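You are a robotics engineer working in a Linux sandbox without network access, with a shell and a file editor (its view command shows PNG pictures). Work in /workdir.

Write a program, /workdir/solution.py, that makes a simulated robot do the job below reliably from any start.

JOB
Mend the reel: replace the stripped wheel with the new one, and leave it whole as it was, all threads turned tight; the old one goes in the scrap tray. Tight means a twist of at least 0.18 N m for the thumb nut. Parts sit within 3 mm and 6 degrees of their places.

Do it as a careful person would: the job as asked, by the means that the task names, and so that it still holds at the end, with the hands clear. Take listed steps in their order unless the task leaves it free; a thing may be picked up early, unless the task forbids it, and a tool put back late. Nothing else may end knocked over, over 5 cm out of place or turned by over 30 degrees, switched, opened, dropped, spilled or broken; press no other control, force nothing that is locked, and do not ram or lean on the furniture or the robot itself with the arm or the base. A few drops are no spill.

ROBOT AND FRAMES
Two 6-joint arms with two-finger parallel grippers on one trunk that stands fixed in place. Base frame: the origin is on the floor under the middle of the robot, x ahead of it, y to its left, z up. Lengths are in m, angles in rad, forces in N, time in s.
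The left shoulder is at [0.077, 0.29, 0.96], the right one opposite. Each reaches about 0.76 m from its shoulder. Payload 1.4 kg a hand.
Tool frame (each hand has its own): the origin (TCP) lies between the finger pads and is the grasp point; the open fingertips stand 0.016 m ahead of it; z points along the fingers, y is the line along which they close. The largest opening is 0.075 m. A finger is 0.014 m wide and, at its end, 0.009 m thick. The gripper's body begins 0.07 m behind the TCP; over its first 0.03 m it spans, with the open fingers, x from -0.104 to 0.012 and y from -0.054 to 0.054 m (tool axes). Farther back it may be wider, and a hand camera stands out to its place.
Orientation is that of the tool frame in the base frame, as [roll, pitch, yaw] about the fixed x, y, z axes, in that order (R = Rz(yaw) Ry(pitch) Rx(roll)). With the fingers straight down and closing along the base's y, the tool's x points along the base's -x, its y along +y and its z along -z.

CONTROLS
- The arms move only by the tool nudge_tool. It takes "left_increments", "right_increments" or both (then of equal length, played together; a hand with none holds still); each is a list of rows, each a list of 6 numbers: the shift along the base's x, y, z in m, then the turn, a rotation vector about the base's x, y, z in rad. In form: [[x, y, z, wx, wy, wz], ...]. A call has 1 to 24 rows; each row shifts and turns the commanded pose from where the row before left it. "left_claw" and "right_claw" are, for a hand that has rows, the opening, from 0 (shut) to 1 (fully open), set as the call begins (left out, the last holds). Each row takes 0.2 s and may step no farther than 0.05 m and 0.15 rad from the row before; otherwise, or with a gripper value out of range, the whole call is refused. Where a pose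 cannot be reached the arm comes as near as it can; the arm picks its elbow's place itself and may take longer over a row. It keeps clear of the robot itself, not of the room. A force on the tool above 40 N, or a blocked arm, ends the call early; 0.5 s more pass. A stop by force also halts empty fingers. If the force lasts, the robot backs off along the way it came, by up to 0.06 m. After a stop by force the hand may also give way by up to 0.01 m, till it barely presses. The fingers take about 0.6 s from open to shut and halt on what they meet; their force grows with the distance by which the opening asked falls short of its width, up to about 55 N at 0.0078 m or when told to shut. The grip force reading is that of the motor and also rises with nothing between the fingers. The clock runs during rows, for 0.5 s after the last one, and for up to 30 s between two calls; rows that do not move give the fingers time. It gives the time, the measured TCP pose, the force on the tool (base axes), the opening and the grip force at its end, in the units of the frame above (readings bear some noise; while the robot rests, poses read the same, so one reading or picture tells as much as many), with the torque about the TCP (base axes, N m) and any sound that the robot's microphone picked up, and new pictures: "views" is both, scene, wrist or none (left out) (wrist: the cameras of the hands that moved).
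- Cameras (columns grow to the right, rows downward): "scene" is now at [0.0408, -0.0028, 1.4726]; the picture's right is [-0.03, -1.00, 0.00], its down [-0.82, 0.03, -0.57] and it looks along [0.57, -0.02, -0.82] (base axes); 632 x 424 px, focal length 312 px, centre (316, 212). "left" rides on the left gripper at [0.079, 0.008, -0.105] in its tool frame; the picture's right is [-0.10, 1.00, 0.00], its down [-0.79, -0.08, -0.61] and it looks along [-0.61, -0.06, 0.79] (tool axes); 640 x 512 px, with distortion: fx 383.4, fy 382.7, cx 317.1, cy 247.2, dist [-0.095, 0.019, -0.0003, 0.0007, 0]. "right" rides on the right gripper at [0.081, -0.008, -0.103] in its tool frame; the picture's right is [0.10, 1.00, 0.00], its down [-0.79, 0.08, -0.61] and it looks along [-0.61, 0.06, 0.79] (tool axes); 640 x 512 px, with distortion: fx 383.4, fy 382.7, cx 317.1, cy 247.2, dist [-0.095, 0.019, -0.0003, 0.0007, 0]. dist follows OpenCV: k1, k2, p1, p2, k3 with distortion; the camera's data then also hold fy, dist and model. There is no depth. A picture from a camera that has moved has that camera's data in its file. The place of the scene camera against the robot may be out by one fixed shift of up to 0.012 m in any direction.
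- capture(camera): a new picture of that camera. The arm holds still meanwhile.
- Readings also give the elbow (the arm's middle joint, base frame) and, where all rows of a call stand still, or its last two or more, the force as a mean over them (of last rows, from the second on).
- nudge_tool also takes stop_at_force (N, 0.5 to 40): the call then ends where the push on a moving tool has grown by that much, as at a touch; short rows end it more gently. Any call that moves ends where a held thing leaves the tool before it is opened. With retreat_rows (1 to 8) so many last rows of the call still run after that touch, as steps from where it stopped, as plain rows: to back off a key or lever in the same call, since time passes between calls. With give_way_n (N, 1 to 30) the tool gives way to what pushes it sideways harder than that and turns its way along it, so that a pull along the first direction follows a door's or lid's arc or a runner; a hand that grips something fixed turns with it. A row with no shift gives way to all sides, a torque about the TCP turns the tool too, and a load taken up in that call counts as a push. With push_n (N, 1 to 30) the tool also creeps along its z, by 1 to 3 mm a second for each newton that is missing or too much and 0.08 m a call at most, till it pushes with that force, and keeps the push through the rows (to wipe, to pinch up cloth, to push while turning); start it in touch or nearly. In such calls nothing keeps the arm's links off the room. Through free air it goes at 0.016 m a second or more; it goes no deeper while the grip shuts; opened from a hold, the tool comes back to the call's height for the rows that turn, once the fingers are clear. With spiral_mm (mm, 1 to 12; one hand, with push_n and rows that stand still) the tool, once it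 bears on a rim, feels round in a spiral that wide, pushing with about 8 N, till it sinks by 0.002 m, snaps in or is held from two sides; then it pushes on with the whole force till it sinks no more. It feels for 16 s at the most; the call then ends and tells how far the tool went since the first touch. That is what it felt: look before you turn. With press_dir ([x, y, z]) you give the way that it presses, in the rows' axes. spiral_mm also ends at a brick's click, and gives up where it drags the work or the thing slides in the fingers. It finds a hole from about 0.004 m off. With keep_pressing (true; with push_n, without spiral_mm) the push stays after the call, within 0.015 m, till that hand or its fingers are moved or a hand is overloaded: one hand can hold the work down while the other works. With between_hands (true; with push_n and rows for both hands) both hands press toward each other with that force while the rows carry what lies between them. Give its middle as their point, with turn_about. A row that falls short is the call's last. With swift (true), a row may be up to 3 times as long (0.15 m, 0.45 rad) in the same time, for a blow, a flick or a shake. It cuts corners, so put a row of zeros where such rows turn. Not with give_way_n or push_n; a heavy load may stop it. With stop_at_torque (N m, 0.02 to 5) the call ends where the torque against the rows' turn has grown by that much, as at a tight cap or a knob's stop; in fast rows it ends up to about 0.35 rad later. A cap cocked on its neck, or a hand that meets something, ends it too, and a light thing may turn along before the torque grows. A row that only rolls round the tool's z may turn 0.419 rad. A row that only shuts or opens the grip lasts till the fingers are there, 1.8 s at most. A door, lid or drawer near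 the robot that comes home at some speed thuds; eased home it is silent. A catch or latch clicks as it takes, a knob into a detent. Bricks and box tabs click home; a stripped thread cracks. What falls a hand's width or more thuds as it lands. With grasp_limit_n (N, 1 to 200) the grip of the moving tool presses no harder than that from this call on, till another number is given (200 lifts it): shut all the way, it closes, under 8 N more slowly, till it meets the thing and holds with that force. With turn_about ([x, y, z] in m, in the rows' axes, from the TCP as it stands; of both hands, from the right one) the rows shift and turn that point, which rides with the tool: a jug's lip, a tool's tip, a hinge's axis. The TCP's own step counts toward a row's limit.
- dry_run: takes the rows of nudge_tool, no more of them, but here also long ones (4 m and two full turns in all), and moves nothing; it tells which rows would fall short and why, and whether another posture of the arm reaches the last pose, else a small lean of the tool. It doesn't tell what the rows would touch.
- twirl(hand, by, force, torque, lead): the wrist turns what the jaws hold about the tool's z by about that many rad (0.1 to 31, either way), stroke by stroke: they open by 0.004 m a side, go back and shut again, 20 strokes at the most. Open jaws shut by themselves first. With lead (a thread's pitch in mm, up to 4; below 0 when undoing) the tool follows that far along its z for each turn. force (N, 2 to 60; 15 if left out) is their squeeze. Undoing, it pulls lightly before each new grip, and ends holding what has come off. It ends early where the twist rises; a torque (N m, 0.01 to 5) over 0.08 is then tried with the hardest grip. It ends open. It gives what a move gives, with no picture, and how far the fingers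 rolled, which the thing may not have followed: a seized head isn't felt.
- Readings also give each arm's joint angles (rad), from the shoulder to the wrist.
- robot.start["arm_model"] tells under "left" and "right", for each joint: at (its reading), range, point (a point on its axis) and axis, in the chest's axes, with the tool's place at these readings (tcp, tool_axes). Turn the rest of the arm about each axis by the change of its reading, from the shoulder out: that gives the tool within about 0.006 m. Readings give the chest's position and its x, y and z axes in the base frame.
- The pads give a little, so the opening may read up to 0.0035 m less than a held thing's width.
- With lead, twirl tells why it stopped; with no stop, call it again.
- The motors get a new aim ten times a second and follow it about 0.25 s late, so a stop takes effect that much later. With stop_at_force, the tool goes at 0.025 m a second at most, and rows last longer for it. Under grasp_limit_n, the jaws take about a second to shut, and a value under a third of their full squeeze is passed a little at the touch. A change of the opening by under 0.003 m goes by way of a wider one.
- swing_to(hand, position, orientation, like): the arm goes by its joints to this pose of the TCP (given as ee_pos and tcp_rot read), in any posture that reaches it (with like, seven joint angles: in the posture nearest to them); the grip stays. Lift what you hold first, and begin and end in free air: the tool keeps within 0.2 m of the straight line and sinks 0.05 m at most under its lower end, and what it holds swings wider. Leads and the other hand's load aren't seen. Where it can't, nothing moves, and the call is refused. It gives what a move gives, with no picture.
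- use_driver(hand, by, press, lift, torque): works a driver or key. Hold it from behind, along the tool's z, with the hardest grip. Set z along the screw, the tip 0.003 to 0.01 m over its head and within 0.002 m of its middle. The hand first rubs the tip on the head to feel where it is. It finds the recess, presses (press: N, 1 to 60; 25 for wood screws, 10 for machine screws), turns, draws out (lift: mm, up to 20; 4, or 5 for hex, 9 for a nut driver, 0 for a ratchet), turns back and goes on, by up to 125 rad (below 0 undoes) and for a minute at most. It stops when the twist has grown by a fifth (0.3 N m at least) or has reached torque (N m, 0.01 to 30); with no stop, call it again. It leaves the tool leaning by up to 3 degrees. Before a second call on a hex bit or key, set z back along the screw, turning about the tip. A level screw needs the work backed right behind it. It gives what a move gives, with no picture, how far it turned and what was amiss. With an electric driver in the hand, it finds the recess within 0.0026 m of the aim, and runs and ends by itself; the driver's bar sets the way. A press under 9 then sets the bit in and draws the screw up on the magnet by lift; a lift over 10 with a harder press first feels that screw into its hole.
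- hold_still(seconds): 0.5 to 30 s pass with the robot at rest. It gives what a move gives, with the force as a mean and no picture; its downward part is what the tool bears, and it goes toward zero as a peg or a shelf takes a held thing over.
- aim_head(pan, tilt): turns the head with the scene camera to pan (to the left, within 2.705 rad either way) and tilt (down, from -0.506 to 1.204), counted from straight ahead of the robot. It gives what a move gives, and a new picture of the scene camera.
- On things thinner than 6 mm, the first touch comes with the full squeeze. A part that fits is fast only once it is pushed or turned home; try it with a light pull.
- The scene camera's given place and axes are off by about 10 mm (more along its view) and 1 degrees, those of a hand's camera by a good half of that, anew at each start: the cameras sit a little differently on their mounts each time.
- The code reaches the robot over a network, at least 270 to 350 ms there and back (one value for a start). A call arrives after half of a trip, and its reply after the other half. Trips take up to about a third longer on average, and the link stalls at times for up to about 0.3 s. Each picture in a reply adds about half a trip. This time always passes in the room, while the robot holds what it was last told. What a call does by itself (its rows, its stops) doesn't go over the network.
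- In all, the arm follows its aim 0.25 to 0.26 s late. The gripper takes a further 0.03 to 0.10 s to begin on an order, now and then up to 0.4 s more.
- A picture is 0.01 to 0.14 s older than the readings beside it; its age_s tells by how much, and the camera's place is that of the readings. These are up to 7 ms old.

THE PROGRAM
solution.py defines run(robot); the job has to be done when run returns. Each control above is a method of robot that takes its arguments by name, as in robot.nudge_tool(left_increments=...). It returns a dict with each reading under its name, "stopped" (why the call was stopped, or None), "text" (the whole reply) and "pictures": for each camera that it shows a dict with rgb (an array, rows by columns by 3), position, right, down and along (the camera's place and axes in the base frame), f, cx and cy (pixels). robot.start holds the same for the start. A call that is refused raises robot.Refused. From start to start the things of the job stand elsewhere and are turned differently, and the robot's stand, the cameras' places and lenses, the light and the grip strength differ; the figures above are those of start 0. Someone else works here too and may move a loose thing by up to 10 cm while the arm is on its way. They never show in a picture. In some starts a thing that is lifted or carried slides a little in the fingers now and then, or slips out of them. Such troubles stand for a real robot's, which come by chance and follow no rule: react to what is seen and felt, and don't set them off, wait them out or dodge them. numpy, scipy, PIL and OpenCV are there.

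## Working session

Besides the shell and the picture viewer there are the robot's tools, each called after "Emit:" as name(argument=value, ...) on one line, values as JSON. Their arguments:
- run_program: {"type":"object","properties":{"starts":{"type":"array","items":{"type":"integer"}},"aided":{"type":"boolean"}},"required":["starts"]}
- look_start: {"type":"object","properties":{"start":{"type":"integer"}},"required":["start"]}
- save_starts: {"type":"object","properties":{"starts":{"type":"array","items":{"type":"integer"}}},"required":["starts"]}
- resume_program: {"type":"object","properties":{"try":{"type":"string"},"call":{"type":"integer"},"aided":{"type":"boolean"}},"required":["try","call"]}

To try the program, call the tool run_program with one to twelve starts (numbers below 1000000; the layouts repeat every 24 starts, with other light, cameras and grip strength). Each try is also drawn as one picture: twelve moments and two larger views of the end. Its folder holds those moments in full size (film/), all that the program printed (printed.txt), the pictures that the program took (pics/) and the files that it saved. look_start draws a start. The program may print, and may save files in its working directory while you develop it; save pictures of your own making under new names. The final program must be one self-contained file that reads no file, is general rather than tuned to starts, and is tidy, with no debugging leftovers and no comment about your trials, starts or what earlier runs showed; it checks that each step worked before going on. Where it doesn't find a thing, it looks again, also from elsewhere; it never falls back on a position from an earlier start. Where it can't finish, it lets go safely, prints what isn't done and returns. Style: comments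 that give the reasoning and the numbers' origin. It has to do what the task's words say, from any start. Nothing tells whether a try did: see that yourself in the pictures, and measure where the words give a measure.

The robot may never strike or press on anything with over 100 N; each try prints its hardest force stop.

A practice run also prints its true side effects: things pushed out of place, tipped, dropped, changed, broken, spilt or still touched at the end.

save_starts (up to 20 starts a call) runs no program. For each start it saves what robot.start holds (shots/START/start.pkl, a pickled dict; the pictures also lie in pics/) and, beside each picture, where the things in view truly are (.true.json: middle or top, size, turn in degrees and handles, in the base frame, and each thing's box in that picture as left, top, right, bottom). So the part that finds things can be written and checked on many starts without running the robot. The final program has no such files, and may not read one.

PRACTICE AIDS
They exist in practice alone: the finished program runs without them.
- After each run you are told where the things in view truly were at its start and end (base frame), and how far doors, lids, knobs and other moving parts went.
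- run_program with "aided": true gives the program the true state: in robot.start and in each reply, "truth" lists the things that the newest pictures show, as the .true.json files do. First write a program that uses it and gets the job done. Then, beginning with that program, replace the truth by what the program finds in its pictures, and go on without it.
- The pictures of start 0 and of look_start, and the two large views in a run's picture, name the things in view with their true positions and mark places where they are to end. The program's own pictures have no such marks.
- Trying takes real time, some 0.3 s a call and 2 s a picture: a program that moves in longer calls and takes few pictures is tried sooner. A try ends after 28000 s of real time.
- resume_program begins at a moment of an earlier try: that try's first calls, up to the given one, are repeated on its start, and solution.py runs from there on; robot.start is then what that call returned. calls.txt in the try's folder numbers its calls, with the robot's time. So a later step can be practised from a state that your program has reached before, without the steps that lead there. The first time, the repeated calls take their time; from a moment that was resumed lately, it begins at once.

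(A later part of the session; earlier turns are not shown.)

```bash
cd /workdir && cat src/d_arm.py
```

```text
# ------------------------------------------------------------------------------ one arm

class Trouble(Exception):
    """A step did not go as it should; the message says what was seen."""


class Misreading:
    """How far the tool truly is from where the motors read it, learnt from pictures of the plate.

    A Gaussian process: zero errors, sag and backlash of the joints and a shift of the whole scene hold
    everywhere, and a smaller share only in like postures. lash tells where in its backlash each joint
    stands, from -1 to 1.
    """

    ZERO = np.array([0.6, 0.8, 0.8, 2.0, 2.0, 2.5]) * DEG
    SAG = np.array([0, 1.2, 1.2, 2.0, 0, 0]) * DEG  # per metre of lever
    LOCAL = np.array([0.06, 0.07, 0.09, 0.18, 0.18, 0.2]) * DEG
    BACKLASH = np.array([2.5, 0.5, 0.5, 0.5, 1.5, 1.5]) * 1e-3  # the arm's weight takes it up in three joints

    def __init__(self, chain):
        self.chain, self.fixes = chain, []
        self.kernel, self.weights, self.backlash = None, None, np.zeros(6)

    def features(self, joints, lash):
        tool, points, _ = self.chain.forward(joints)
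        jacobian = self.chain.jacobian(joints)[1]
        levers = np.linalg.norm((tool[:3, 3] - points)[:, :2], axis=1)
        scene = np.c_[12 * MM * np.eye(6)[:, :3], np.r_[np.cross(UP, tool[:3, 3] - [0.45, 0, 0]), UP] * DEG]
        seat = np.kron(np.diag([1 * MM, 0.4 * DEG]), tool[:3, :3])
        return (np.c_[jacobian * self.BACKLASH * lash, jacobian * self.ZERO, jacobian * self.SAG * levers,
                      scene, seat], jacobian, joints)

    def likeness(self, one, other):
        near = np.exp(-0.5 * (((one[2] - other[2]) / [0.4, 0.3, 0.3, 0.4, 0.4, 0.9]) ** 2).sum())
        return one[0] @ other[0].T + (one[1] * near * self.LOCAL ** 2) @ other[1].T

    def learn(self, joints, lash, error, covariance):
        # Of the fixes from much the same posture only the latest stay, so that the list is short.
        alike = [fix for fix in self.fixes if np.abs(fix[0][2] - joints).max() < 0.05]
        kept = [fix for fix in self.fixes if not any(fix is old for old in alike[:-3])]
        self.fixes = kept[-30:] + [(self.features(joints, lash), error, covariance)]
        self.kernel = np.block([[self.likeness(one[0], other[0]) + (one[2] if one is other else 0)
                                 for other in self.fixes] for one in self.fixes])
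        self.weights = np.linalg.solve(self.kernel, np.concatenate([fix[1] for fix in self.fixes]))
        shares = self.weights @ np.concatenate([fix[0][0][:, :6] for fix in self.fixes])
        self.backlash = self.BACKLASH * shares.clip(0, 2)

    def expected(self, joints, lash):
        if not self.fixes:
            return np.zeros(6)
        here = self.features(joints, lash)
        return np.hstack([self.likeness(here, fix[0]) for fix in self.fixes]) @ self.weights

    def doubt(self, joints, lash):
        here = self.features(joints, lash)
        if not self.fixes:
            return self.likeness(here, here)
        cross = np.hstack([self.likeness(here, fix[0]) for fix in self.fixes])
        return self.likeness(here, here) - cross @ np.linalg.solve(self.kernel, cross.T)


class Friction:
    """How far the command has to lead each joint, tracked by a Kalman filter.

    A joint moves only once its command leads it by some play, which is its friction over its stiffness.
    The filter's other six states are the error in our count of the command, which sags and drifts.
    """

    SCATTER = np.r_[[0.6 * MM] * 3, [2.5e-3] * 3]  # of the tool, from one like move to the next
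    SAG = 8e-3  # a centimetre at the tool comes to about this in the joints

    def __init__(self):
        self.play = np.array([2.5, 12, 7.5, 3.7, 3.7, 4]) * 1e-3  # typical, in rad
        self.covariance = np.diag(np.r_[[self.SAG] * 6, 0.4 * self.play] ** 2)

    def lose_count(self):
        self.covariance[:6, :6] += np.eye(6) * self.SAG ** 2

    def drift(self, way, jacobian):
        shift, angle = np.linalg.norm(way[:3]), np.linalg.norm(way[3:])
        sigma = np.linalg.pinv(jacobian) * np.repeat([0.3 * MM + 0.003 * shift, 5e-4 + 0.001 * angle], 3)
        self.covariance[:6, :6] += sigma @ sigma.T

    def learn(self, ways, lead, jacobian):
        """Takes in the lead of the joints that ran; gives by how much the command was miscounted."""
        used = ways != 0
        scatter = np.linalg.pinv(jacobian) * self.SCATTER
        noise = (scatter @ scatter.T + 1e-6 * np.eye(6))[np.ix_(used, used)]
        slopes = np.c_[np.eye(6), np.diag(ways)][used]
        gain = self.covariance @ slopes.T @ np.linalg.inv(slopes @ self.covariance @ slopes.T + noise)
        change = gain @ (lead - ways * self.play)[used]
        self.play = np.maximum(self.play + change[6:], 5e-4)
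        self.covariance = self.covariance - gain @ slopes @ self.covariance
        return change[:6]


def line(start, goal, step, least=2):
    """Poses on the straight way to a goal, a row apart. The last rows slow down."""
    way = gap(goal, start)
    count = int(max(np.ceil(np.linalg.norm(way[:3]) / step), np.ceil(np.linalg.norm(way[3:]) / 0.1), least))
    return [moved(start, share * way) for share in eased(count)]


def eased(count):
    return np.r_[np.arange(1, count), count - 0.35, count] / count


class Arm:
    """Moves the true tool, not the read one, and makes up for the friction in the joints.

    Every path is worked out in the joints, and each joint is given its lead in the way that it runs.
    """

    LASH = 2.5e-3  # half of the backlash of the first joint, the only one where it counts for much
    STILL = np.array([0.7, 0.7, 0.8, 1.5, 1.5, 2.5]) * 1e-3  # a joint is not stirred for less: 0.3 mm at the tool

    def __init__(self, robot, side):
        self.robot, self.side = robot, side
        self.chain = Chain(robot.start, side)
        self.shoulder = self.chain.points[0]
        self.misreading, self.friction = Misreading(self.chain), Friction()
        self.lash, self.part = np.zeros(6), None
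        self.joints, self.seat, self.opening, self.twist, self.tool = None, None, FULL_OPENING, 0.0, None
        self.note(robot.start)
        self.aim = self.chain.tool_at(self.joints)

    def note(self, reply):
        """Takes in the readings. The tool's pose has more digits than the angles and sharpens them."""
        joints = np.array(reply[self.side + "_joint angles"])[self.chain.used]
        tool, jacobian = self.chain.jacobian(joints)
        read = pose(Rotation.from_euler("xyz", reply[self.side + "_tcp_rot"]).as_matrix(), reply[self.side + "_ee_pos"])
        weights = 1 / np.r_[[1e-4] * 3, [6e-4] * 3]
        joints = joints + np.linalg.lstsq(np.r_[jacobian * weights[:, None], np.eye(6) / 7e-4],
                                          np.r_[gap(read, tool) * weights, np.zeros(6)], rcond=None)[0]
        if self.joints is not None:
            self.lash = (self.lash - (joints - self.joints) / self.LASH).clip(-1, 1)
        self.joints = joints
        self.opening, self.twist = reply[self.side + "_width"], reply[self.side + "_ft_torque"][2]
        self.tool = self.true_tool()

    def true_tool(self):
        return moved(self.chain.tool_at(self.joints), self.misreading.expected(self.joints, self.lash))

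    @property
    def pinch(self):
        return carry(self.tool, PINCH)

    @property
    def doubt(self):
        return self.misreading.doubt(self.joints, self.lash)

    def correct(self, true_tool, covariance):
        self.misreading.learn(self.joints, self.lash, gap(true_tool, self.chain.tool_at(self.joints)), covariance)
        self.tool = self.true_tool()

    def joints_for(self, goal, joints, rounds=2):
        for _ in range(rounds):
            error = self.misreading.expected(joints, self.lash)
            joints = self.chain.solve(moved(goal, -error), joints)
            if joints is None:
                break
        return joints

    def reaches(self, goal):
        """Whether a pose is within reach, with 12 mm and some angle in every joint to spare."""
        outward = unit(goal[:3, 3] - self.shoulder)
        guess = np.array([bearing(outward), 0.6, 1.4, 0.6, np.pi / 2, 0])
        joints = self.joints_for(shifted(goal, 12 * MM * outward), self.chain.facing(guess, goal))
        return self.chain.slack(joints) > 0.07

    def send(self, rows, opening=None, **options):
        options[self.side + "_increments"] = [[float(value) for value in row] for row in rows]
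        if opening is not None:
            options[self.side + "_claw"] = float(opening / FULL_OPENING)
        before = self.tool
        reply = self.robot.nudge_tool(**options)
        self.note(reply)
        self.friction.drift(gap(self.tool, before), self.chain.jacobian(self.joints)[1])
        for row in rows:
            self.aim = moved(self.aim, row)
        if reply["stopped"]:  # the robot then takes the measured pose for its command
            self.aim = self.chain.tool_at(self.joints)
            self.friction.lose_count()
        if self.part and not self.holds(self.part):
            part, self.part = self.part, None
            raise Trouble(f"the {part.name} has slipped out of the fingers")
        return reply["stopped"]

    def rows_through(self, commands):
        aim, rows = self.aim, []
        for joints in commands:
            row = gap(self.chain.tool_at(joints), aim)
            parts = int(max(np.linalg.norm(row[:3]) / 0.048, np.linalg.norm(row[3:]) / 0.149)) + 1
            rows += [row / parts] * parts
            aim = moved(aim, row)
        return rows + [np.zeros(6)]

    def follow(self, poses, free=True, **options):
        """Runs through poses; gives why the robot stopped on the way, if it did.

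        Only a move in free air tells about the friction: in touch with something, a lead is a force.
        """
        joints = anchor = turned_at = self.joints
        ways, commands = np.zeros(6), []
        for goal in poses:
            joints = self.joints_for(goal, joints)
            if self.chain.slack(joints) < 0:
                raise Trouble(f"the {self.side} arm cannot reach {goal[:3, 3].round(3)}")
            change = joints - anchor
            turns = (np.abs(change) > self.STILL) & (ways * change <= 0)
            ways, turned_at = np.where(turns, np.sign(change), ways), np.where(turns, anchor, turned_at)
            anchor = np.where(ways * change > 0, joints, anchor)
            take_up = np.abs(ways) * (ways + self.lash) * self.misreading.backlash
            commands.append(anchor + take_up + ways * self.friction.play)
        rows = self.rows_through(commands)
        for first in range(0, len(rows), 24):
            stopped = self.send(rows[first:first + 24], **options)
            if stopped:
                return stopped
        ran = ways * (self.joints - turned_at)
        self.lash = np.where(ran > 2 * self.LASH, -ways, self.lash)
        self.tool = self.true_tool()
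        if free:
            telling = np.maximum(ran, ways * (anchor + take_up - turned_at)) > 1.2e-3
            miscount = self.friction.learn(ways * telling, commands[-1] - self.joints,
                                           self.chain.jacobian(self.joints)[1])
            self.aim = self.chain.tool_at(commands[-1] - miscount)
        return None

    def run(self, poses, **options):
        stopped = self.follow(poses, **options)
        if stopped:
            raise Trouble(f"the {self.side} arm was stopped: {stopped}")

    def go(self, goal, step=20 * MM):
        self.run(line(self.tool, goal, step))

    def miss(self, goal):
        """How far the pinch is from where it is at goal. Height counts half, a degree as half a mm."""
        return max(np.linalg.norm((carry(goal, PINCH) - self.pinch) * [1, 1, 0.5]),
                   np.linalg.norm(gap(goal, self.tool)[3:]) * 0.5 * MM / DEG)

    def settle(self, goal, within=0.8 * MM, tries=4):
        for _ in range(tries):
            if self.miss(goal) < within:
                break
            self.go(goal, 6 * MM)

    def lower(self, goal, step=4 * MM, beyond=2.5 * MM):
        """Feels its way straight down to a pose and a little beyond; gives the height left above it.

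        The arm gives by about 1.5 mm for each newton, so a step that is held up presses gently.
        """
        height, stalls = self.tool[2, 3] - goal[2, 3], 0
        for _ in range(40):
            if height < -beyond or stalls == 2:
                break
            stride = 5.5 * MM if stalls else np.clip(height, 3.5 * MM, step)
            self.run(line(self.tool, shifted(goal, (height - stride) * UP), 3 * MM), free=False)
            sunk, height = height - (self.tool[2, 3] - goal[2, 3]), self.tool[2, 3] - goal[2, 3]
            stalls = stalls + 1 if sunk < 0.3 * stride else 0
        return height

    def rise(self, height, step=8 * MM, free=True):
        """Goes straight up in steps, each of which takes back what the one before strayed."""
        start = self.tool
        for share in np.linspace(0, 1, int(np.ceil(height / step)) + 1)[1:]:
            self.run(line(self.tool, shifted(start, share * height * UP), 4 * MM), free=free)

    def open(self, opening):
        self.send([np.zeros(6)] * 3, opening)

    def grasp(self, part, force):
        self.send([np.zeros(6)] * 4, 0.0, grasp_limit_n=force)
        self.part = part if self.holds(part) else None
        return self.part is part

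    def release(self, opening):
        """First takes the command back to where the joints are, so that the hand does not jump."""
        self.part = None
        self.send(self.rows_through([self.joints])[:-1])
        self.open(opening)

    def holds(self, part):
        """The pads give, so a held part reads up to 3.5 mm under its width."""
        return part.width - 5 * MM < self.opening < part.width + 2.5 * MM

    def look(self):
        view = View(self.robot.capture(camera=self.side)["pictures"][self.side], self.tool @ self.seat)
        hide_gripper(view, self.tool, self.side, self.opening)
        return view
```

```bash
cd /workdir && cat src/e_bench.py; cat ex/dev.py; cat lg.py
```

```text
# ------------------------------------------------------------------------------ the bench from above

CELL = 3 * MM
MAP_X, MAP_Y = np.arange(0.1, 1.0, CELL), np.arange(-0.7, 0.7, CELL)
LOOSE_HEIGHT = 30 * MM  # no loose thing of the job is taller than the tray


def largest(mask):
    _, labels, sizes, _ = cv2.connectedComponentsWithStats(mask.astype(np.uint8))
    return labels == 1 + sizes[1:, cv2.CC_STAT_AREA].argmax() if len(sizes) > 1 else mask


def filled_hull(mask):
    hull = np.zeros(mask.shape, np.uint8)
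    if mask.any():
        cv2.fillConvexPoly(hull, cv2.convexHull(cv2.findNonZero(mask.astype(np.uint8))), 1)
    return hull > 0


def depth_in(mask):
    return cv2.distanceTransform(mask.astype(np.uint8), cv2.DIST_L2, 5) * CELL


def mean_over_ring(mask, inner, outer):
    offsets = np.arange(-int(outer / CELL), int(outer / CELL) + 1) * CELL
    radii = np.hypot(*np.meshgrid(offsets, offsets))
    ring = ((radii >= inner) & (radii <= outer)).astype(np.float32)
    return cv2.filter2D(mask.astype(np.float32), -1, ring / ring.sum(), borderType=cv2.BORDER_CONSTANT)


class Survey:
    """The head camera's picture, laid out on the bench's plane at the height level."""

    def __init__(self, picture, level):
        self.view, self.level = View(picture), level
        self.places = np.stack(np.meshgrid(MAP_X, MAP_Y, [level], indexing="ij"), -1)[:, :, 0]
        self.pixels = self.view.project(self.places)
        self.rgb = cv2.remap(self.view.rgb, self.pixels.astype(np.float32), None, cv2.INTER_LINEAR)
        mat = ndimage.binary_opening(teal(self.rgb), iterations=2)
        self.bench = filled_hull(largest(mat))
        self.free = ndimage.binary_closing(mat) & self.bench
        # The leaflet is the largest pale thing on the bench, and its drawings look like the parts.
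        paper = largest(ndimage.binary_closing(pale(self.rgb), iterations=2) & (depth_in(self.bench) > 10 * MM))
        paper &= paper.sum() * CELL ** 2 > 0.015
        foot = self.view.eye * [1, 1, 0]
        paper[self.cells(foot + 1.5 * (self.places[paper] - foot))] = True  # it goes on past the bench
        self.leaflet = filled_hull(paper)
        self.heights = None

    def spot(self, colour, radius, height, avoid=()):
        """The middle of the likeliest patch of a colour, about radius wide and lying at height."""
        patch = colour(self.rgb) & self.bench
        for place, reach in avoid:
            patch &= np.linalg.norm((self.places - place)[..., :2], axis=-1) > reach
        filled = mean_over_ring(patch, 0, 0.85 * radius)
        apart = mean_over_ring(self.free, 1.4 * radius + 10 * MM, 1.4 * radius + 22 * MM)
        alone = 1 - mean_over_ring(patch, 1.4 * radius + 10 * MM, 1.4 * radius + 22 * MM)
        score = (filled > 0.3) * filled * alone * (0.3 + apart) * np.where(self.leaflet, 0.3, 1)
        if score.max() < 0.08:
            return None
        peak = self.places[np.unravel_index(score.argmax(), score.shape)]
        middle = self.places[patch & (np.linalg.norm(self.places - peak, axis=-1) < 1.5 * radius)].mean(0)
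        # What is raised is seen against a place farther from the camera.
        return middle + (self.view.eye - middle) * [1, 1, 0] * height / (self.view.eye[2] - self.level)

    def find_part(self, part, avoid=()):
        return self.spot(part.colour, part.radius, 0.3 * part.top, avoid)

    def find_slab(self, slab, give=0.5 * MM):
        middle = self.spot(slab.colour, 65 * MM, slab.top / 2)
        if middle is None:
            return None
        guess = upright(middle)
        fit = slab.find(self.view, guess, spread([12 * MM, 12 * MM, give], [1e-3, 1e-3, 1.0]),
                        yaws=np.arange(-45, 45, 6) * DEG, step=3 * MM, reaches=(4, 3, 2))
        return fit.frame if fit.share > 0.6 else None

    def find_jig(self):
        """The plate's pose. Its size in the picture tells the bench's height, the lug's dark blocks its yaw."""
        square = self.find_slab(PLATE, give=30 * MM)
        if square is None:
            return None
        middle = [PLATE.xs.mean(), 0, 0]
        turns = [square @ upright(middle, yaw) @ upright(np.negative(middle)) for yaw in np.arange(4) * np.pi / 2]
        guess = min(turns, key=lambda frame: self.view.at(self.view.rgb, self.view.project(carry(frame, BLOCKS)))[:, 0].mean())
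        red = np.ascontiguousarray(self.view.rgb[..., 0])
        rim = uncovered(PLATE.rim(red), guess, self.view, [(CASE, guess)])
        fit = Fit(self.view, lambda frame: [rim], guess, spread([10 * MM, 10 * MM, 20 * MM], [1e-4, 1e-4, 0.1]), (3, 2, 2))
        return levelled(fit.frame) if fit.share > 0.6 else None

    def shadow(self, points, grow=1):
        """The cells that a body with these corners hides."""
        return self.view.at(self.view.mask_of(points, grow), self.pixels) > 0

    def build_heights(self, jig, without=()):
        """How tall things may be over each cell. without lists bodies (corners) that do not count."""
        heights = np.where(self.bench & ~self.free, LOOSE_HEIGHT, 0.0)
        for points in [*without, carry(jig, PLATE.hull), carry(jig, CASE.hull)]:
            heights[self.shadow(points)] = 0
        heights = ndimage.grey_opening(heights, 3)  # drops the fringes that are left
        local = carry(inverse(jig), self.places)[..., :2]
        radii = np.linalg.norm(local, axis=-1)
        for cells, top in ([((local > body.min(0)[:2]) & (local < body.max(0)[:2])).all(-1), body[:, 2].max()]
                           for body in (PLATE.hull, LUG)):
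            heights[cells] = top
        heights[radii < LID.radius + CELL] = LID.seat + 8 * MM
        heights[radii < NUT.radius + CELL] = NUT.seat + NUT.top
        # The leaflet leans back from its foot; a slope of 2 is steeper than it stands.
        self.heights = np.maximum(heights, ndimage.maximum_filter(2 * depth_in(self.leaflet), 5))

    def cells(self, points):
        index = np.round((points[..., :2] - [MAP_X[0], MAP_Y[0]]) / CELL).astype(int)
        return tuple(np.moveaxis(index.clip(0, np.array(self.free.shape) - 1), -1, 0))

    def headroom(self, points):
        """How far the lowest of the points is above what stands on the bench there."""
        return (points[:, 2] - self.level - self.heights[self.cells(points)]).min()

    def occupy(self, place, radius):
        self.free &= np.linalg.norm((self.places - place)[..., :2], axis=-1) > radius

    def free_places(self, radius, near):
        """Places with room for a part and the fingers round it, the handiest first."""
        room = depth_in(self.free)[::4, ::4]
        places = self.places[::4, ::4]
        cost = np.linalg.norm(places - near, axis=-1) - 1.5 * np.minimum(room, radius + 45 * MM)
        roomy = room > radius + 24 * MM
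        return places[roomy][cost[roomy].argsort()]




# ======================= development wrapper (not part of the solution)
import pickle, traceback, functools, time as _time, os
np.set_printoptions(precision=2, suppress=True, linewidth=220)
_LOG, _STATE = [], {'n': 0, 'clock': 0, 'truth': {}}
def _say(*a): print(f"[{_STATE['n']:4d} {_STATE['clock']:6.1f}]", *a, flush=True)
class _Proxy:
    def __init__(s, r): s._r = r; s.start = r.start; s.Refused = r.Refused
    def __getattr__(s, name):
        f = getattr(s._r, name)
        def call(**k):
            r = f(**k); _STATE['n'] += 1; _STATE['clock'] = r.get('clock', _STATE['clock'])
            for t in r.get('truth') or []:
                if 'centre' in t: _STATE['truth'][t['name']] = t
            if r.get('pictures'): _STATE['pic'] = list(r['pictures'].values())[0]; _STATE['picn'] = _STATE['n']; _PICS[_STATE['n']] = _pack(_STATE['pic'])
            _LOG.append((name, k, {a: b for a, b in r.items() if a != 'pictures'}))
            extra = [l for l in r['text'].split('\n') if l and not l.startswith(('left_', 'right_', 'chest', 'head', 'clock')) and 'joints allow' not in l]
            if r.get('stopped') or (extra and name == 'nudge_tool'): _say('  !!', name, r.get('stopped'), [e for e in extra if e != r.get('stopped')])
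            return r
        return call
_PICS, _FITS, _FIX, _MOVES = {}, [], [], []
def _pack(p): return {**p, 'rgb': cv2.imencode('.png', np.asarray(p['rgb']))[1]}
def _truth(name):
    t = _STATE['truth'].get({'lid': 'reel lid', 'case': 'reel case'}.get(name, name))
    return '' if t is None else f"T{np.array(t['centre'])*1000} y{t['yaw']:.0f} t{t['tilt']}"
_find = Part.find
def _pfind(self, view, guess, covariance, others=(), pivot=None, starts=None):
    f = _find(self, view, guess, covariance, others, pivot, starts); j = _STATE['job'].jig
    rel = (f.frame[:3, 3] - j[:3, 3]) * 1000
    _say(f"    fit {self.name:14s} {'ok ' if f.sure else 'NO '} n{f.count} sh{f.share:.2f} st{f.strain:.1f} at{rel} tilt{f.frame[:2,2]/DEG} d{(f.frame[:3,3]-guess[:3,3])*1000}", 'WIDE' if starts else '', _truth(self.name))
    _FITS.append(dict(pic=_STATE['picn'], name=self.name, cam=view.frame, hidden=np.packbits(view.hidden), guess=guess, cov=covariance, others=[(p.name, q.copy()) for p, q in others], pivot=pivot, starts=starts, frame=f.frame.copy(), found=f.found, agrees=f.agrees, sure=f.sure, truth=dict(_STATE['truth']), jig=j))
    return f
Part.find = _pfind
_plate = find_plate
def find_plate(view, guess, covariance, pivot, others):
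    f = _plate(view, guess, covariance, pivot, others); d = f.frame @ inverse(guess)
    _say(f"    plate {'ok ' if f.sure else 'NO '} n{f.count} sh{f.share:.2f} st{f.strain:.1f} d{(carry(d,pivot)-pivot)*1000} r{turn_of(d[:3,:3])/DEG} prior{np.sqrt(np.diag(covariance))[:3]*1000} sd{np.sqrt(np.diag(f.covariance))[:3]*1000}")
    _FITS.append(dict(pic=_STATE['picn'], name='plate', cam=view.frame, hidden=np.packbits(view.hidden), guess=guess, cov=covariance, others=[(p.name, q.copy()) for p, q in others], pivot=pivot, frame=f.frame, found=f.found, agrees=f.agrees, sure=f.sure))
    return f
_slab = Slab.find
def _sfind(self, view, guess, covariance, *a, **k):
    f = _slab(self, view, guess, covariance, *a, **k)
    if self is TRAY:
        _say(f"    tray n{f.count} sh{f.share:.2f} d{(f.frame[:3,3]-guess[:3,3])*1000}")
        _FITS.append(dict(pic=_STATE['picn'], name='tray', cam=view.frame, hidden=np.packbits(view.hidden), guess=guess, cov=covariance, frame=f.frame, found=f.found, agrees=f.agrees, sure=f.share > 0.6))
    return f
Slab.find = _sfind
_learn = Misreading.learn
def _mlearn(self, *a): _FIX.append((self.chain.points[0][1], *a)); _learn(self, *a)
Misreading.learn = _mlearn
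_follow = Arm.follow
def _afollow(self, poses, **k):
    q0, t0 = self.joints, self.tool; r = _follow(self, poses, **k); g = gap(self.tool, poses[-1])
    _MOVES.append((self.side, q0, self.aim, self.lash, self.joints_for(poses[-1], self.joints), self.joints, np.r_[self.misreading.backlash, self.friction.play], len(poses), k, _STATE['n']))
    _say(f"      mv {self.side[0]} {len(poses):2d} by{gap(poses[-1],t0)[:3]*1000} err{g[:3]*1000} {g[3:]/DEG} w{self.opening*1000:.1f} tw{self.twist:.2f}", '' if k.get('free', True) else 'contact')
    return r
Arm.follow = _afollow
def _brief(x):
    if isinstance(x, Part): return x.name
    if isinstance(x, Arm): return x.side
    if isinstance(x, (float, np.floating)): return f'{x:.3f}'
    if isinstance(x, np.ndarray): return str(np.round((x[:3, 3] if x.ndim == 2 else x) * 1000))
    if isinstance(x, (tuple, list)): return '(' + ', '.join(map(_brief, x)) + ')'
    return x if isinstance(x, str) else type(x).__name__ if x is not None and not isinstance(x, (int, bool)) else str(x)
def _trace(cls, name):
    f = getattr(cls, name)
    @functools.wraps(f)
    def g(self, *a, **k):
        _say(name, *map(_brief, a)); r = f(self, *a, **k)
        if r is not None: _say(' ', name, '->', _brief(r))
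        return r
    setattr(cls, name, g)
for _n in list(vars(Job)):
    if callable(vars(Job)[_n]) and not _n.startswith(('_', 'see_', 'above', 'others', 'yaw_at', 'grips', 'swing_round', 'stand_clear', 'travel', 'pose_in', 'place', 'let_go', 'fits', 'height_of', 'nearest', 'errand', 'follow_on', 'close_on', 'next_step')) and _n != 'look': _trace(Job, _n)
_trace(Arm, 'lower')
_back = Job.back_off
def _jback(self):
    _say('TRUTH', {k: (np.round(np.array(t['centre'])*1000).tolist(), t['tilt']) for k, t in _STATE['truth'].items()})
    for a in self.arms:
        if a.pinch[2] < 0.93: self.robot.capture(camera=a.side)
    _say('TRUTH', {k: (np.round(np.array(t['centre'])*1000).tolist(), t['tilt']) for k, t in _STATE['truth'].items()})
    _back(self)
Job.back_off = _jback
_init = Job.__init__
def _jinit(self, robot): _STATE['job'] = self; _init(self, robot)
Job.__init__ = _jinit
_run = run
def run(robot):
    t = _time.time()
    try: _run(_Proxy(robot))
    except BaseException: _say('CRASH', traceback.format_exc()[-900:])
    finally:
        j = _STATE.get('job'); _say('END real', round(_time.time() - t), 'cpu', round(_time.process_time()), [np.r_[a.misreading.backlash, a.friction.play] * 1000 for a in j.arms])
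        pickle.dump(dict(start={k: v for k, v in robot.start.items() if k != 'pictures'}, log=_LOG, pics=_PICS, fits=_FITS, fixes=_FIX, moves=_MOVES, seats=[a.seat for a in j.arms]), open('log.pkl', 'wb'))
from dv import *
class Log:
    def __init__(s, run):
        d = glob.glob(f'runs/{run}*')[0]
        s.__dict__.update(pickle.load(open(d + '/log.pkl', 'rb')))
    def view(s, n, cam=None, hidden=None):
        p = dict(s.pics[n]); p['rgb'] = cv2.imdecode(p['rgb'], -1)
        v = View(p, cam)
        if hidden is not None: v.hidden = np.unpackbits(hidden)[:v.hidden.size].reshape(v.hidden.shape)
        return v
    def at(s, n, name=None): return [f for f in s.fits if f['pic'] == n and (name is None or f['name'] == name)]
    def fview(s, f): return s.view(f['pic'], f['cam'], f['hidden'])
    def show(self, f, **k):
        class F: found = f['found']; agrees = f['agrees']
        k.setdefault('at', f['frame'][:3, 3]); im = draw(self.fview(f), [F], **k)
        cv2.putText(im, f"{f['pic']} {f['name']} {'ok' if f['sure'] else 'NO'}", (3, 14), 0, 0.5, (0, 255, 255), 1)
        return im
PARTS = {p.name: p for p in (OLD_WHEEL, NEW_WHEEL, LID, NUT, CASE)}
```

```bash
cd /workdir && sed -n 1,310p src/f_job.py
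```

```text
# ------------------------------------------------------------------------------ the job

HOVER = 105 * MM  # height of the pinch at which a held part clears the stud by 10 mm
LOW_HOVER = 40 * MM  # above a grip on the bench: clears every loose thing
JAW_ROOM = 16 * MM  # how much wider than a part the jaws open
GRIP_FORCE = 30.0  # N; the pads then slip on the nut at about 0.5 N m, well short of harming the thread
SCREWING_LEAN = 15 * DEG  # with this lean the wrist stands over the pinch, and turning leaves the arm still
TIGHT = 0.3  # N m above the reading in free turning: the 0.18 asked for, and room for the reading's noise
HEAD_VIEWS = ((-0.1, 0.95), (0.3, 0.9), (-0.5, 0.9), (0.0, 0.75))


class Hold:
    """A part in a hand: its pose in the tool frame, as expected at the grasp and as last seen."""

    def __init__(self, arm, part, expected, covariance):
        self.arm, self.part, self.expected, self.covariance = arm, part, expected, covariance
        self.local, self.count = expected, 0

    @property
    def frame(self):
        return self.arm.tool @ self.local

    @property
    def lean(self):
        return np.arctan2(-self.local[0, 2], -self.local[2, 2])

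    def tool_for(self, place, yaw):
        """The tool's pose, facing yaw, that stands the part upright at a place."""
        part = levelled(self.frame)
        part = swung(part, wrapped(yaw - facing(part @ inverse(self.local))) * UP, part[:3, 3])
        return pose(part[:3, :3], place) @ inverse(self.local)


def facing(tool):
    """The bearing toward which the fingers lean, read off the line along which they close."""
    return bearing(tool[:3, 1]) - np.pi / 2


class Job:

    def __init__(self, robot):
        self.robot = robot
        self.arms = [Arm(robot, side) for side in ("right", "left")]
        self.hands = list(self.arms)  # those that know where they are
        self.jig, self.survey, self.tray, self.hold = None, None, None, None
        self.stack = {}  # what sits on the jig, with its pose
        self.astray = None  # a part that is not where it was put
        self.tooth_phase, self.scrapped, self.tight = None, False, False

    # ---------------------------------------------------------------- looking

    def above(self, place, height):
        return np.r_[place[:2], self.jig[2, 3] + height]

    @property
    def post(self):
        return self.stack[CASE][:3, 3]

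    def height_of(self, frame):
        return frame[2, 3] - self.jig[2, 3]

    def nearest_hands(self, *places):
        return sorted(self.hands, key=lambda arm: sum(np.linalg.norm(arm.shoulder - place) for place in places))

    def stand_clear(self, arm, out=0.0):
        sign = np.sign(arm.shoulder[1])
        goal = pose(turn(0.3 * sign * UP) @ FINGERS_DOWN, [0.25 - out, (0.38 + out) * sign, 1.0])
        if arm.miss(goal) > 15 * MM:
            self.travel(arm, goal)

    def look_over_bench(self, attempt=0):
        """A picture from the head with both arms aside; later attempts look from other angles."""
        for arm in self.arms:
            self.stand_clear(arm, out=0.03 * min(attempt, 2))
        pan, tilt = HEAD_VIEWS[attempt % len(HEAD_VIEWS)]
        picture = self.robot.aim_head(pan=pan, tilt=tilt)["pictures"]["scene"]
        if self.jig is None:
            self.jig = Survey(picture, 0.75).find_jig()  # a usual bench's height, to start the fit from
        if self.jig is not None:
            self.survey = Survey(picture, self.jig[2, 3])
            self.survey.build_heights(self.jig)

    def seek(self, name, finder):
        for attempt in range(len(HEAD_VIEWS)):
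            self.look_over_bench(attempt)
            found = finder()
            if found is not None:
                return found
        raise Trouble(f"the {name} is not to be seen")

    def find_reel(self):
        self.seek("reel's plate", lambda: self.jig)
        self.stack = {part: self.jig @ upright(part.seat * UP) for part in (CASE, OLD_WHEEL, LID, NUT)}
        for arm in self.arms[::-1]:
            if not self.get_bearings(arm):
                print(f"The {arm.side} hand's camera does not find the plate; going on without that hand.")
                self.hands.remove(arm)
            self.stand_clear(arm)

    def others(self, part=None):
        held = [(self.hold.part, self.hold.frame)] if self.hold else []
        return [(other, frame) for other, frame in [*self.stack.items(), *held] if other is not part]

    def look(self, arm):
        """A picture from the hand. Where it shows the plate, that tells where the hand truly is."""
        view = arm.look()
        view.fixed = False
        if view.shows(view.project(carry(self.jig, PLATE.rim(None).points))).mean() > 0.2:
            fit = find_plate(view, self.jig, 2 * arm.doubt + spread(1.5 * MM, 0.5 * DEG), arm.tool[:3, 3],
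                             self.others())
            if fit.sure:
                arm.correct(self.jig @ inverse(fit.frame) @ arm.tool, fit.covariance + spread(0.1 * MM, 0.05 * DEG))
                view.frame, view.fixed = arm.tool @ arm.seat, True
        return view

    def get_bearings(self, arm):
        """Finds how the hand's camera sits, and then the plate, from far enough back to see it whole."""
        picture = self.robot.start["pictures"][arm.side]
        arm.seat, fit = find_seat(picture, arm.side, self.robot.start[arm.side + "_width"])
        way = (self.post - arm.shoulder) * [1, 1, 0]
        for height, back, swing in ((0.19, 0.07, 0), (0.2, 0.11, 0.4), (0.16, 0.05, -0.4)):
            yaw = bearing(way) + swing
            point = self.above(self.post - heading(yaw) * max(back, np.linalg.norm(way) - 0.41), height)
            self.travel(arm, grip_pose(point, yaw, 10 * DEG))
            if fit.share < 0.7:
                arm.seat, fit = find_seat(self.robot.capture(camera=arm.side)["pictures"][arm.side], arm.side, arm.opening)
            if fit.share >= 0.7 and self.look(arm).fixed:
                return True
        return False

    def see_reel(self, view):
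        """The reel sits loose in the jig and shifts by a millimetre or two; follows it by its rim."""
        part = LID if LID in self.stack else CASE
        guess = self.jig @ upright(part.seat * UP)
        guess[:2, 3] = self.stack[part][:2, 3]
        fit = part.find(view, guess, spread([2 * MM, 2 * MM, 0.15 * MM], 0.1 * DEG), self.others(part))
        if fit.sure:
            for frame in self.stack.values():
                frame[:2, 3] = fit.frame[:2, 3]
        return fit.sure

    def see_on_post(self, view, part, height):
        """Fits a part that is on the post at about this height."""
        guess = pose(self.stack.get(part, self.jig)[:3, :3], self.above(self.post, height))
        yaw = 20 * DEG if part.toothed else 0.1 * DEG
        return part.find(view, guess, spread([0.3 * MM, 0.3 * MM, 3 * MM], [1 * DEG, 1 * DEG, yaw]), self.others(part))

    def see_held(self, view):
        """Measures how the part sits in the fingers; it may have slid or turned between the pads."""
        hold, tool = self.hold, self.hold.arm.tool
        axes, pinch = np.kron(np.eye(2), tool[:3, :3]), hold.arm.pinch
        guess = tool @ hold.expected
        fit = hold.part.find(view, guess, axes @ hold.covariance @ axes.T, pivot=pinch)
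        if not fit.sure or fit.count < 0.85 * hold.count or fit.strain > 3.5:
            loose = spread([3.5 * MM, 0.3 * MM, 3.5 * MM], [1 * DEG, 12 * DEG, 1 * DEG], tool[:3, :3])
            loose[3:, 3:] += hold.part.toothed * np.outer(guess[:3, 2], guess[:3, 2]) * TOOTH ** 2
            starts = [swung(guess, angle * DEG * tool[:3, 1], pinch) for angle in range(-30, 31, 6)]
            wide = hold.part.find(view, guess, loose, pivot=pinch, starts=starts)
            if wide.sure and wide.count > fit.count + 3:
                fit = wide
                hold.expected = inverse(tool) @ fit.frame
                hold.covariance = axes.T @ fit.covariance @ axes + spread(0.3 * MM, 0.5 * DEG)
        if fit.sure:
            hold.local, hold.count = inverse(tool) @ fit.frame, fit.count
        return fit.sure

    # ---------------------------------------------------------------- planning and travel

    def travel(self, arm, goal):
        """Goes straight to a pose, but over whatever stands in the way."""
        hold = self.hold if self.hold and self.hold.arm is arm else None
        poses = line(arm.tool, goal, 14 * MM if hold else 25 * MM)
        if self.survey:
            points = hand_points(arm.opening)
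            if hold:
                points = np.r_[points, carry(hold.local, np.r_[hold.part.hull, hold.part.hull * [0.5, 0.5, 1]])]
            lacks = np.array([max(6 * MM - self.survey.headroom(carry(frame, points)), 0) for frame in poses])
            lifts = ndimage.maximum_filter1d(lacks, 5)
            poses = [shifted(frame, lift * UP) for frame, lift in zip([arm.tool, *poses], [lifts[0], *lifts])]
            poses += line(poses[-1], goal, 10 * MM) if lifts[-1] > 0 else []
        arm.run(poses)

    def yaw_at(self, arm, part, place, lean, on_bench=True):
        """A yaw at which the hand can hold a part that stands at a place, and lift it; None if none."""
        point = place + part.grip * UP
        high = point + LOW_HOVER * UP if on_bench else self.above(point, HOVER)
        for swing in (0, 25, -25, 50, -50, 75, -75):
            yaw = bearing(place - arm.shoulder) + swing * DEG
            low = grip_pose(point, yaw, lean)
            points = carry(low, hand_points(part.width + JAW_ROOM))
            fingers = np.linalg.norm(points - point, axis=1) < 0.06
            clear = self.survey.headroom(points[~fingers]) > 10 * MM
            if clear and (not on_bench or self.survey.headroom(points[fingers]) > -1 * MM):
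                if arm.reaches(low) and arm.reaches(grip_pose(high, yaw, lean)):
                    return yaw
                if swing == 0 and lean > 10 * DEG:
                    return None  # leaning straight away from the shoulder reaches farthest
        return None

    def grips(self, part, place, on_post):
        """The ways to take a part: arm, lean and yaw, the nearer arm and the usual lean first."""
        for lean in np.array([15, 20, 10, 25, 30, 5, 35, 40]) * DEG:
            for arm in self.nearest_hands(self.post, place):
                yaw = self.yaw_at(arm, part, place, lean, not on_post)
                if yaw is not None:
                    yield arm, lean, yaw

    def places_on_bench(self, arm, part, lean, near):
        """Free places, each with a yaw, at which the hand can put a part down."""
        places = self.survey.free_places(part.radius, near)
        for place in places[np.linalg.norm((places - arm.shoulder)[:, :2], axis=1) < 0.46 + 0.22 * lean][:120:3]:
            yaw = self.yaw_at(arm, part, place, lean)
            if yaw is not None:
                yield place, yaw

    def pose_in_tray(self, arm, lean):
        """A tool pose that puts a wheel on the tray's floor, tipped a little if it is far to reach."""
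        room = TRAY_INSIDE - OLD_WHEEL.radius - 10 * MM
        toward = unit((carry(inverse(self.tray), arm.shoulder) * [1, 1, 0]))
        for tip, share in ((0, 0), (0, 0.6), (0, 1), (10, 0.6), (10, 1), (20, 1)):
            place = carry(self.tray, share * room * toward / np.abs(toward).max() + TRAY_FLOOR * UP)
            height = OLD_WHEEL.grip * np.cos(tip * DEG) + OLD_WHEEL.radius * np.sin(tip * DEG)
            for swing in (0, 20, -20):
                low = grip_pose(place + height * UP, bearing(place - arm.shoulder) + swing * DEG, lean + tip * DEG)
                points = carry(low, hand_points(OLD_WHEEL.width + JAW_ROOM))
                body = points[np.linalg.norm(points - carry(low, PINCH), axis=1) > 0.06]
                if self.survey.headroom(body) > 10 * MM and arm.reaches(low) and arm.reaches(shifted(low, LOW_HOVER * UP)):
                    return low
        return None

    def errand(self, arm, part, lean):
        """The way to put a part, held with this lean, where it is wanted next; None if out of reach."""
        if part is OLD_WHEEL:
            put, where = self.set_in_tray, self.pose_in_tray(arm, lean)
        elif self.scrapped:
            put, where = self.set_on_post, self.yaw_at(arm, part, self.above(self.post, part.seat), lean, False)
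        else:
            put, where = self.set_on_bench, next(self.places_on_bench(arm, part, lean, self.post), None)
        return None if where is None else partial(put, where)

    def route(self, part, place, on_post):
        """A grip and an errand for a part; if no one grip serves, it goes by way of a place on the bench."""
        for arm, lean, yaw in self.grips(part, place, on_post):
            errand = self.errand(arm, part, lean)
            if errand:
                return arm, lean, yaw, errand
        goal = self.tray[:3, 3] if part is OLD_WHEEL else self.post
        for arm, lean, yaw in self.grips(part, place, on_post):
            for spot in islice(self.places_on_bench(arm, part, lean, (goal + [0.35, 0, goal[2]]) / 2), 4):
                if any(self.errand(other, part, slant) for other, slant, _ in self.grips(part, spot[0], False)):
                    return arm, lean, yaw, partial(self.set_on_bench, spot)
        raise Trouble(f"no hand can bring the {part.name} to its place")

    # ---------------------------------------------------------------- taking and putting

    def close_on(self, arm, part, fit, force=GRIP_FORCE):
        """Shuts the jaws on a part that was seen as fit tells. They centre it along their line."""
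        if not arm.grasp(part, force):
            raise Trouble(f"the fingers closed to {arm.opening / MM:.0f} mm, not on the {part.name}")
        local = inverse(arm.tool) @ fit.frame
        held_at = carry(local, part.grip * UP)
        local = swung(local, [np.arcsin(local[1, 2]) * np.sign(local[2, 2]), 0, 0], held_at)
        axes = np.kron(np.eye(2), arm.tool[:3, :3])
        self.hold = Hold(arm, part, shifted(local, [0, -held_at[1], 0]),
                         axes.T @ fit.covariance @ axes + spread(0.5 * MM, [0.7 * DEG, 1 * DEG, 1 * DEG]))

    def let_go(self, room=JAW_ROOM):
        self.hold.arm.release(self.hold.part.width + room)
        self.hold = None

    def come_over_post(self, arm, yaw, lean, opening):
        self.travel(arm, grip_pose(self.above(self.post, HOVER), yaw, lean))
        if abs(arm.opening - opening) > 3 * MM:
            arm.open(opening)
        for back in (0, 25 * MM):
            if back:
                arm.go(shifted(arm.tool, back * (UP - heading(yaw))))
            view = self.look(arm)
            if view.fixed and self.see_reel(view):
                return view
        raise Trouble("the reel is not to be seen in its jig")

    def follow_on_post(self, view, part, height):
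        """Notes where on the post a part is now; one that is not there has gone astray."""
        fit = self.see_on_post(view, part, height)
        if not fit.sure:
            self.stack.pop(part, None)
            self.astray = part
            raise Trouble(f"the {part.name} is not to be seen on the post")
        self.stack[part] = fit.frame
        return fit

    def take_from_post(self, arm, part, yaw, lean):
        view = self.come_over_post(arm, yaw, lean, part.width + JAW_ROOM)
        point = carry(self.follow_on_post(view, part, self.height_of(self.stack[part])).frame, part.grip * UP)
        arm.settle(grip_pose(self.above(point, HOVER), yaw, lean), 2.5 * MM)
        arm.go(grip_pose(point + 6 * MM * UP, yaw, lean), 10 * MM)
        view = self.look(arm)
        self.see_reel(view)
        fit = self.follow_on_post(view, part, self.height_of(self.stack[part]))
        if part is OLD_WHEEL and self.tooth_phase is None:
            self.tooth_phase = bearing(fit.frame[:3, 0])
        arm.settle(grip_pose(carry(fit.frame, part.grip * UP), yaw, lean))
        self.close_on(arm, part, fit)
        self.stack.pop(part)
        self.draw_off(arm)

    def draw_off(self, arm):
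        arm.rise(self.jig[2, 3] + HOVER - arm.pinch[2], 9 * MM)
        view = self.look(arm)
```

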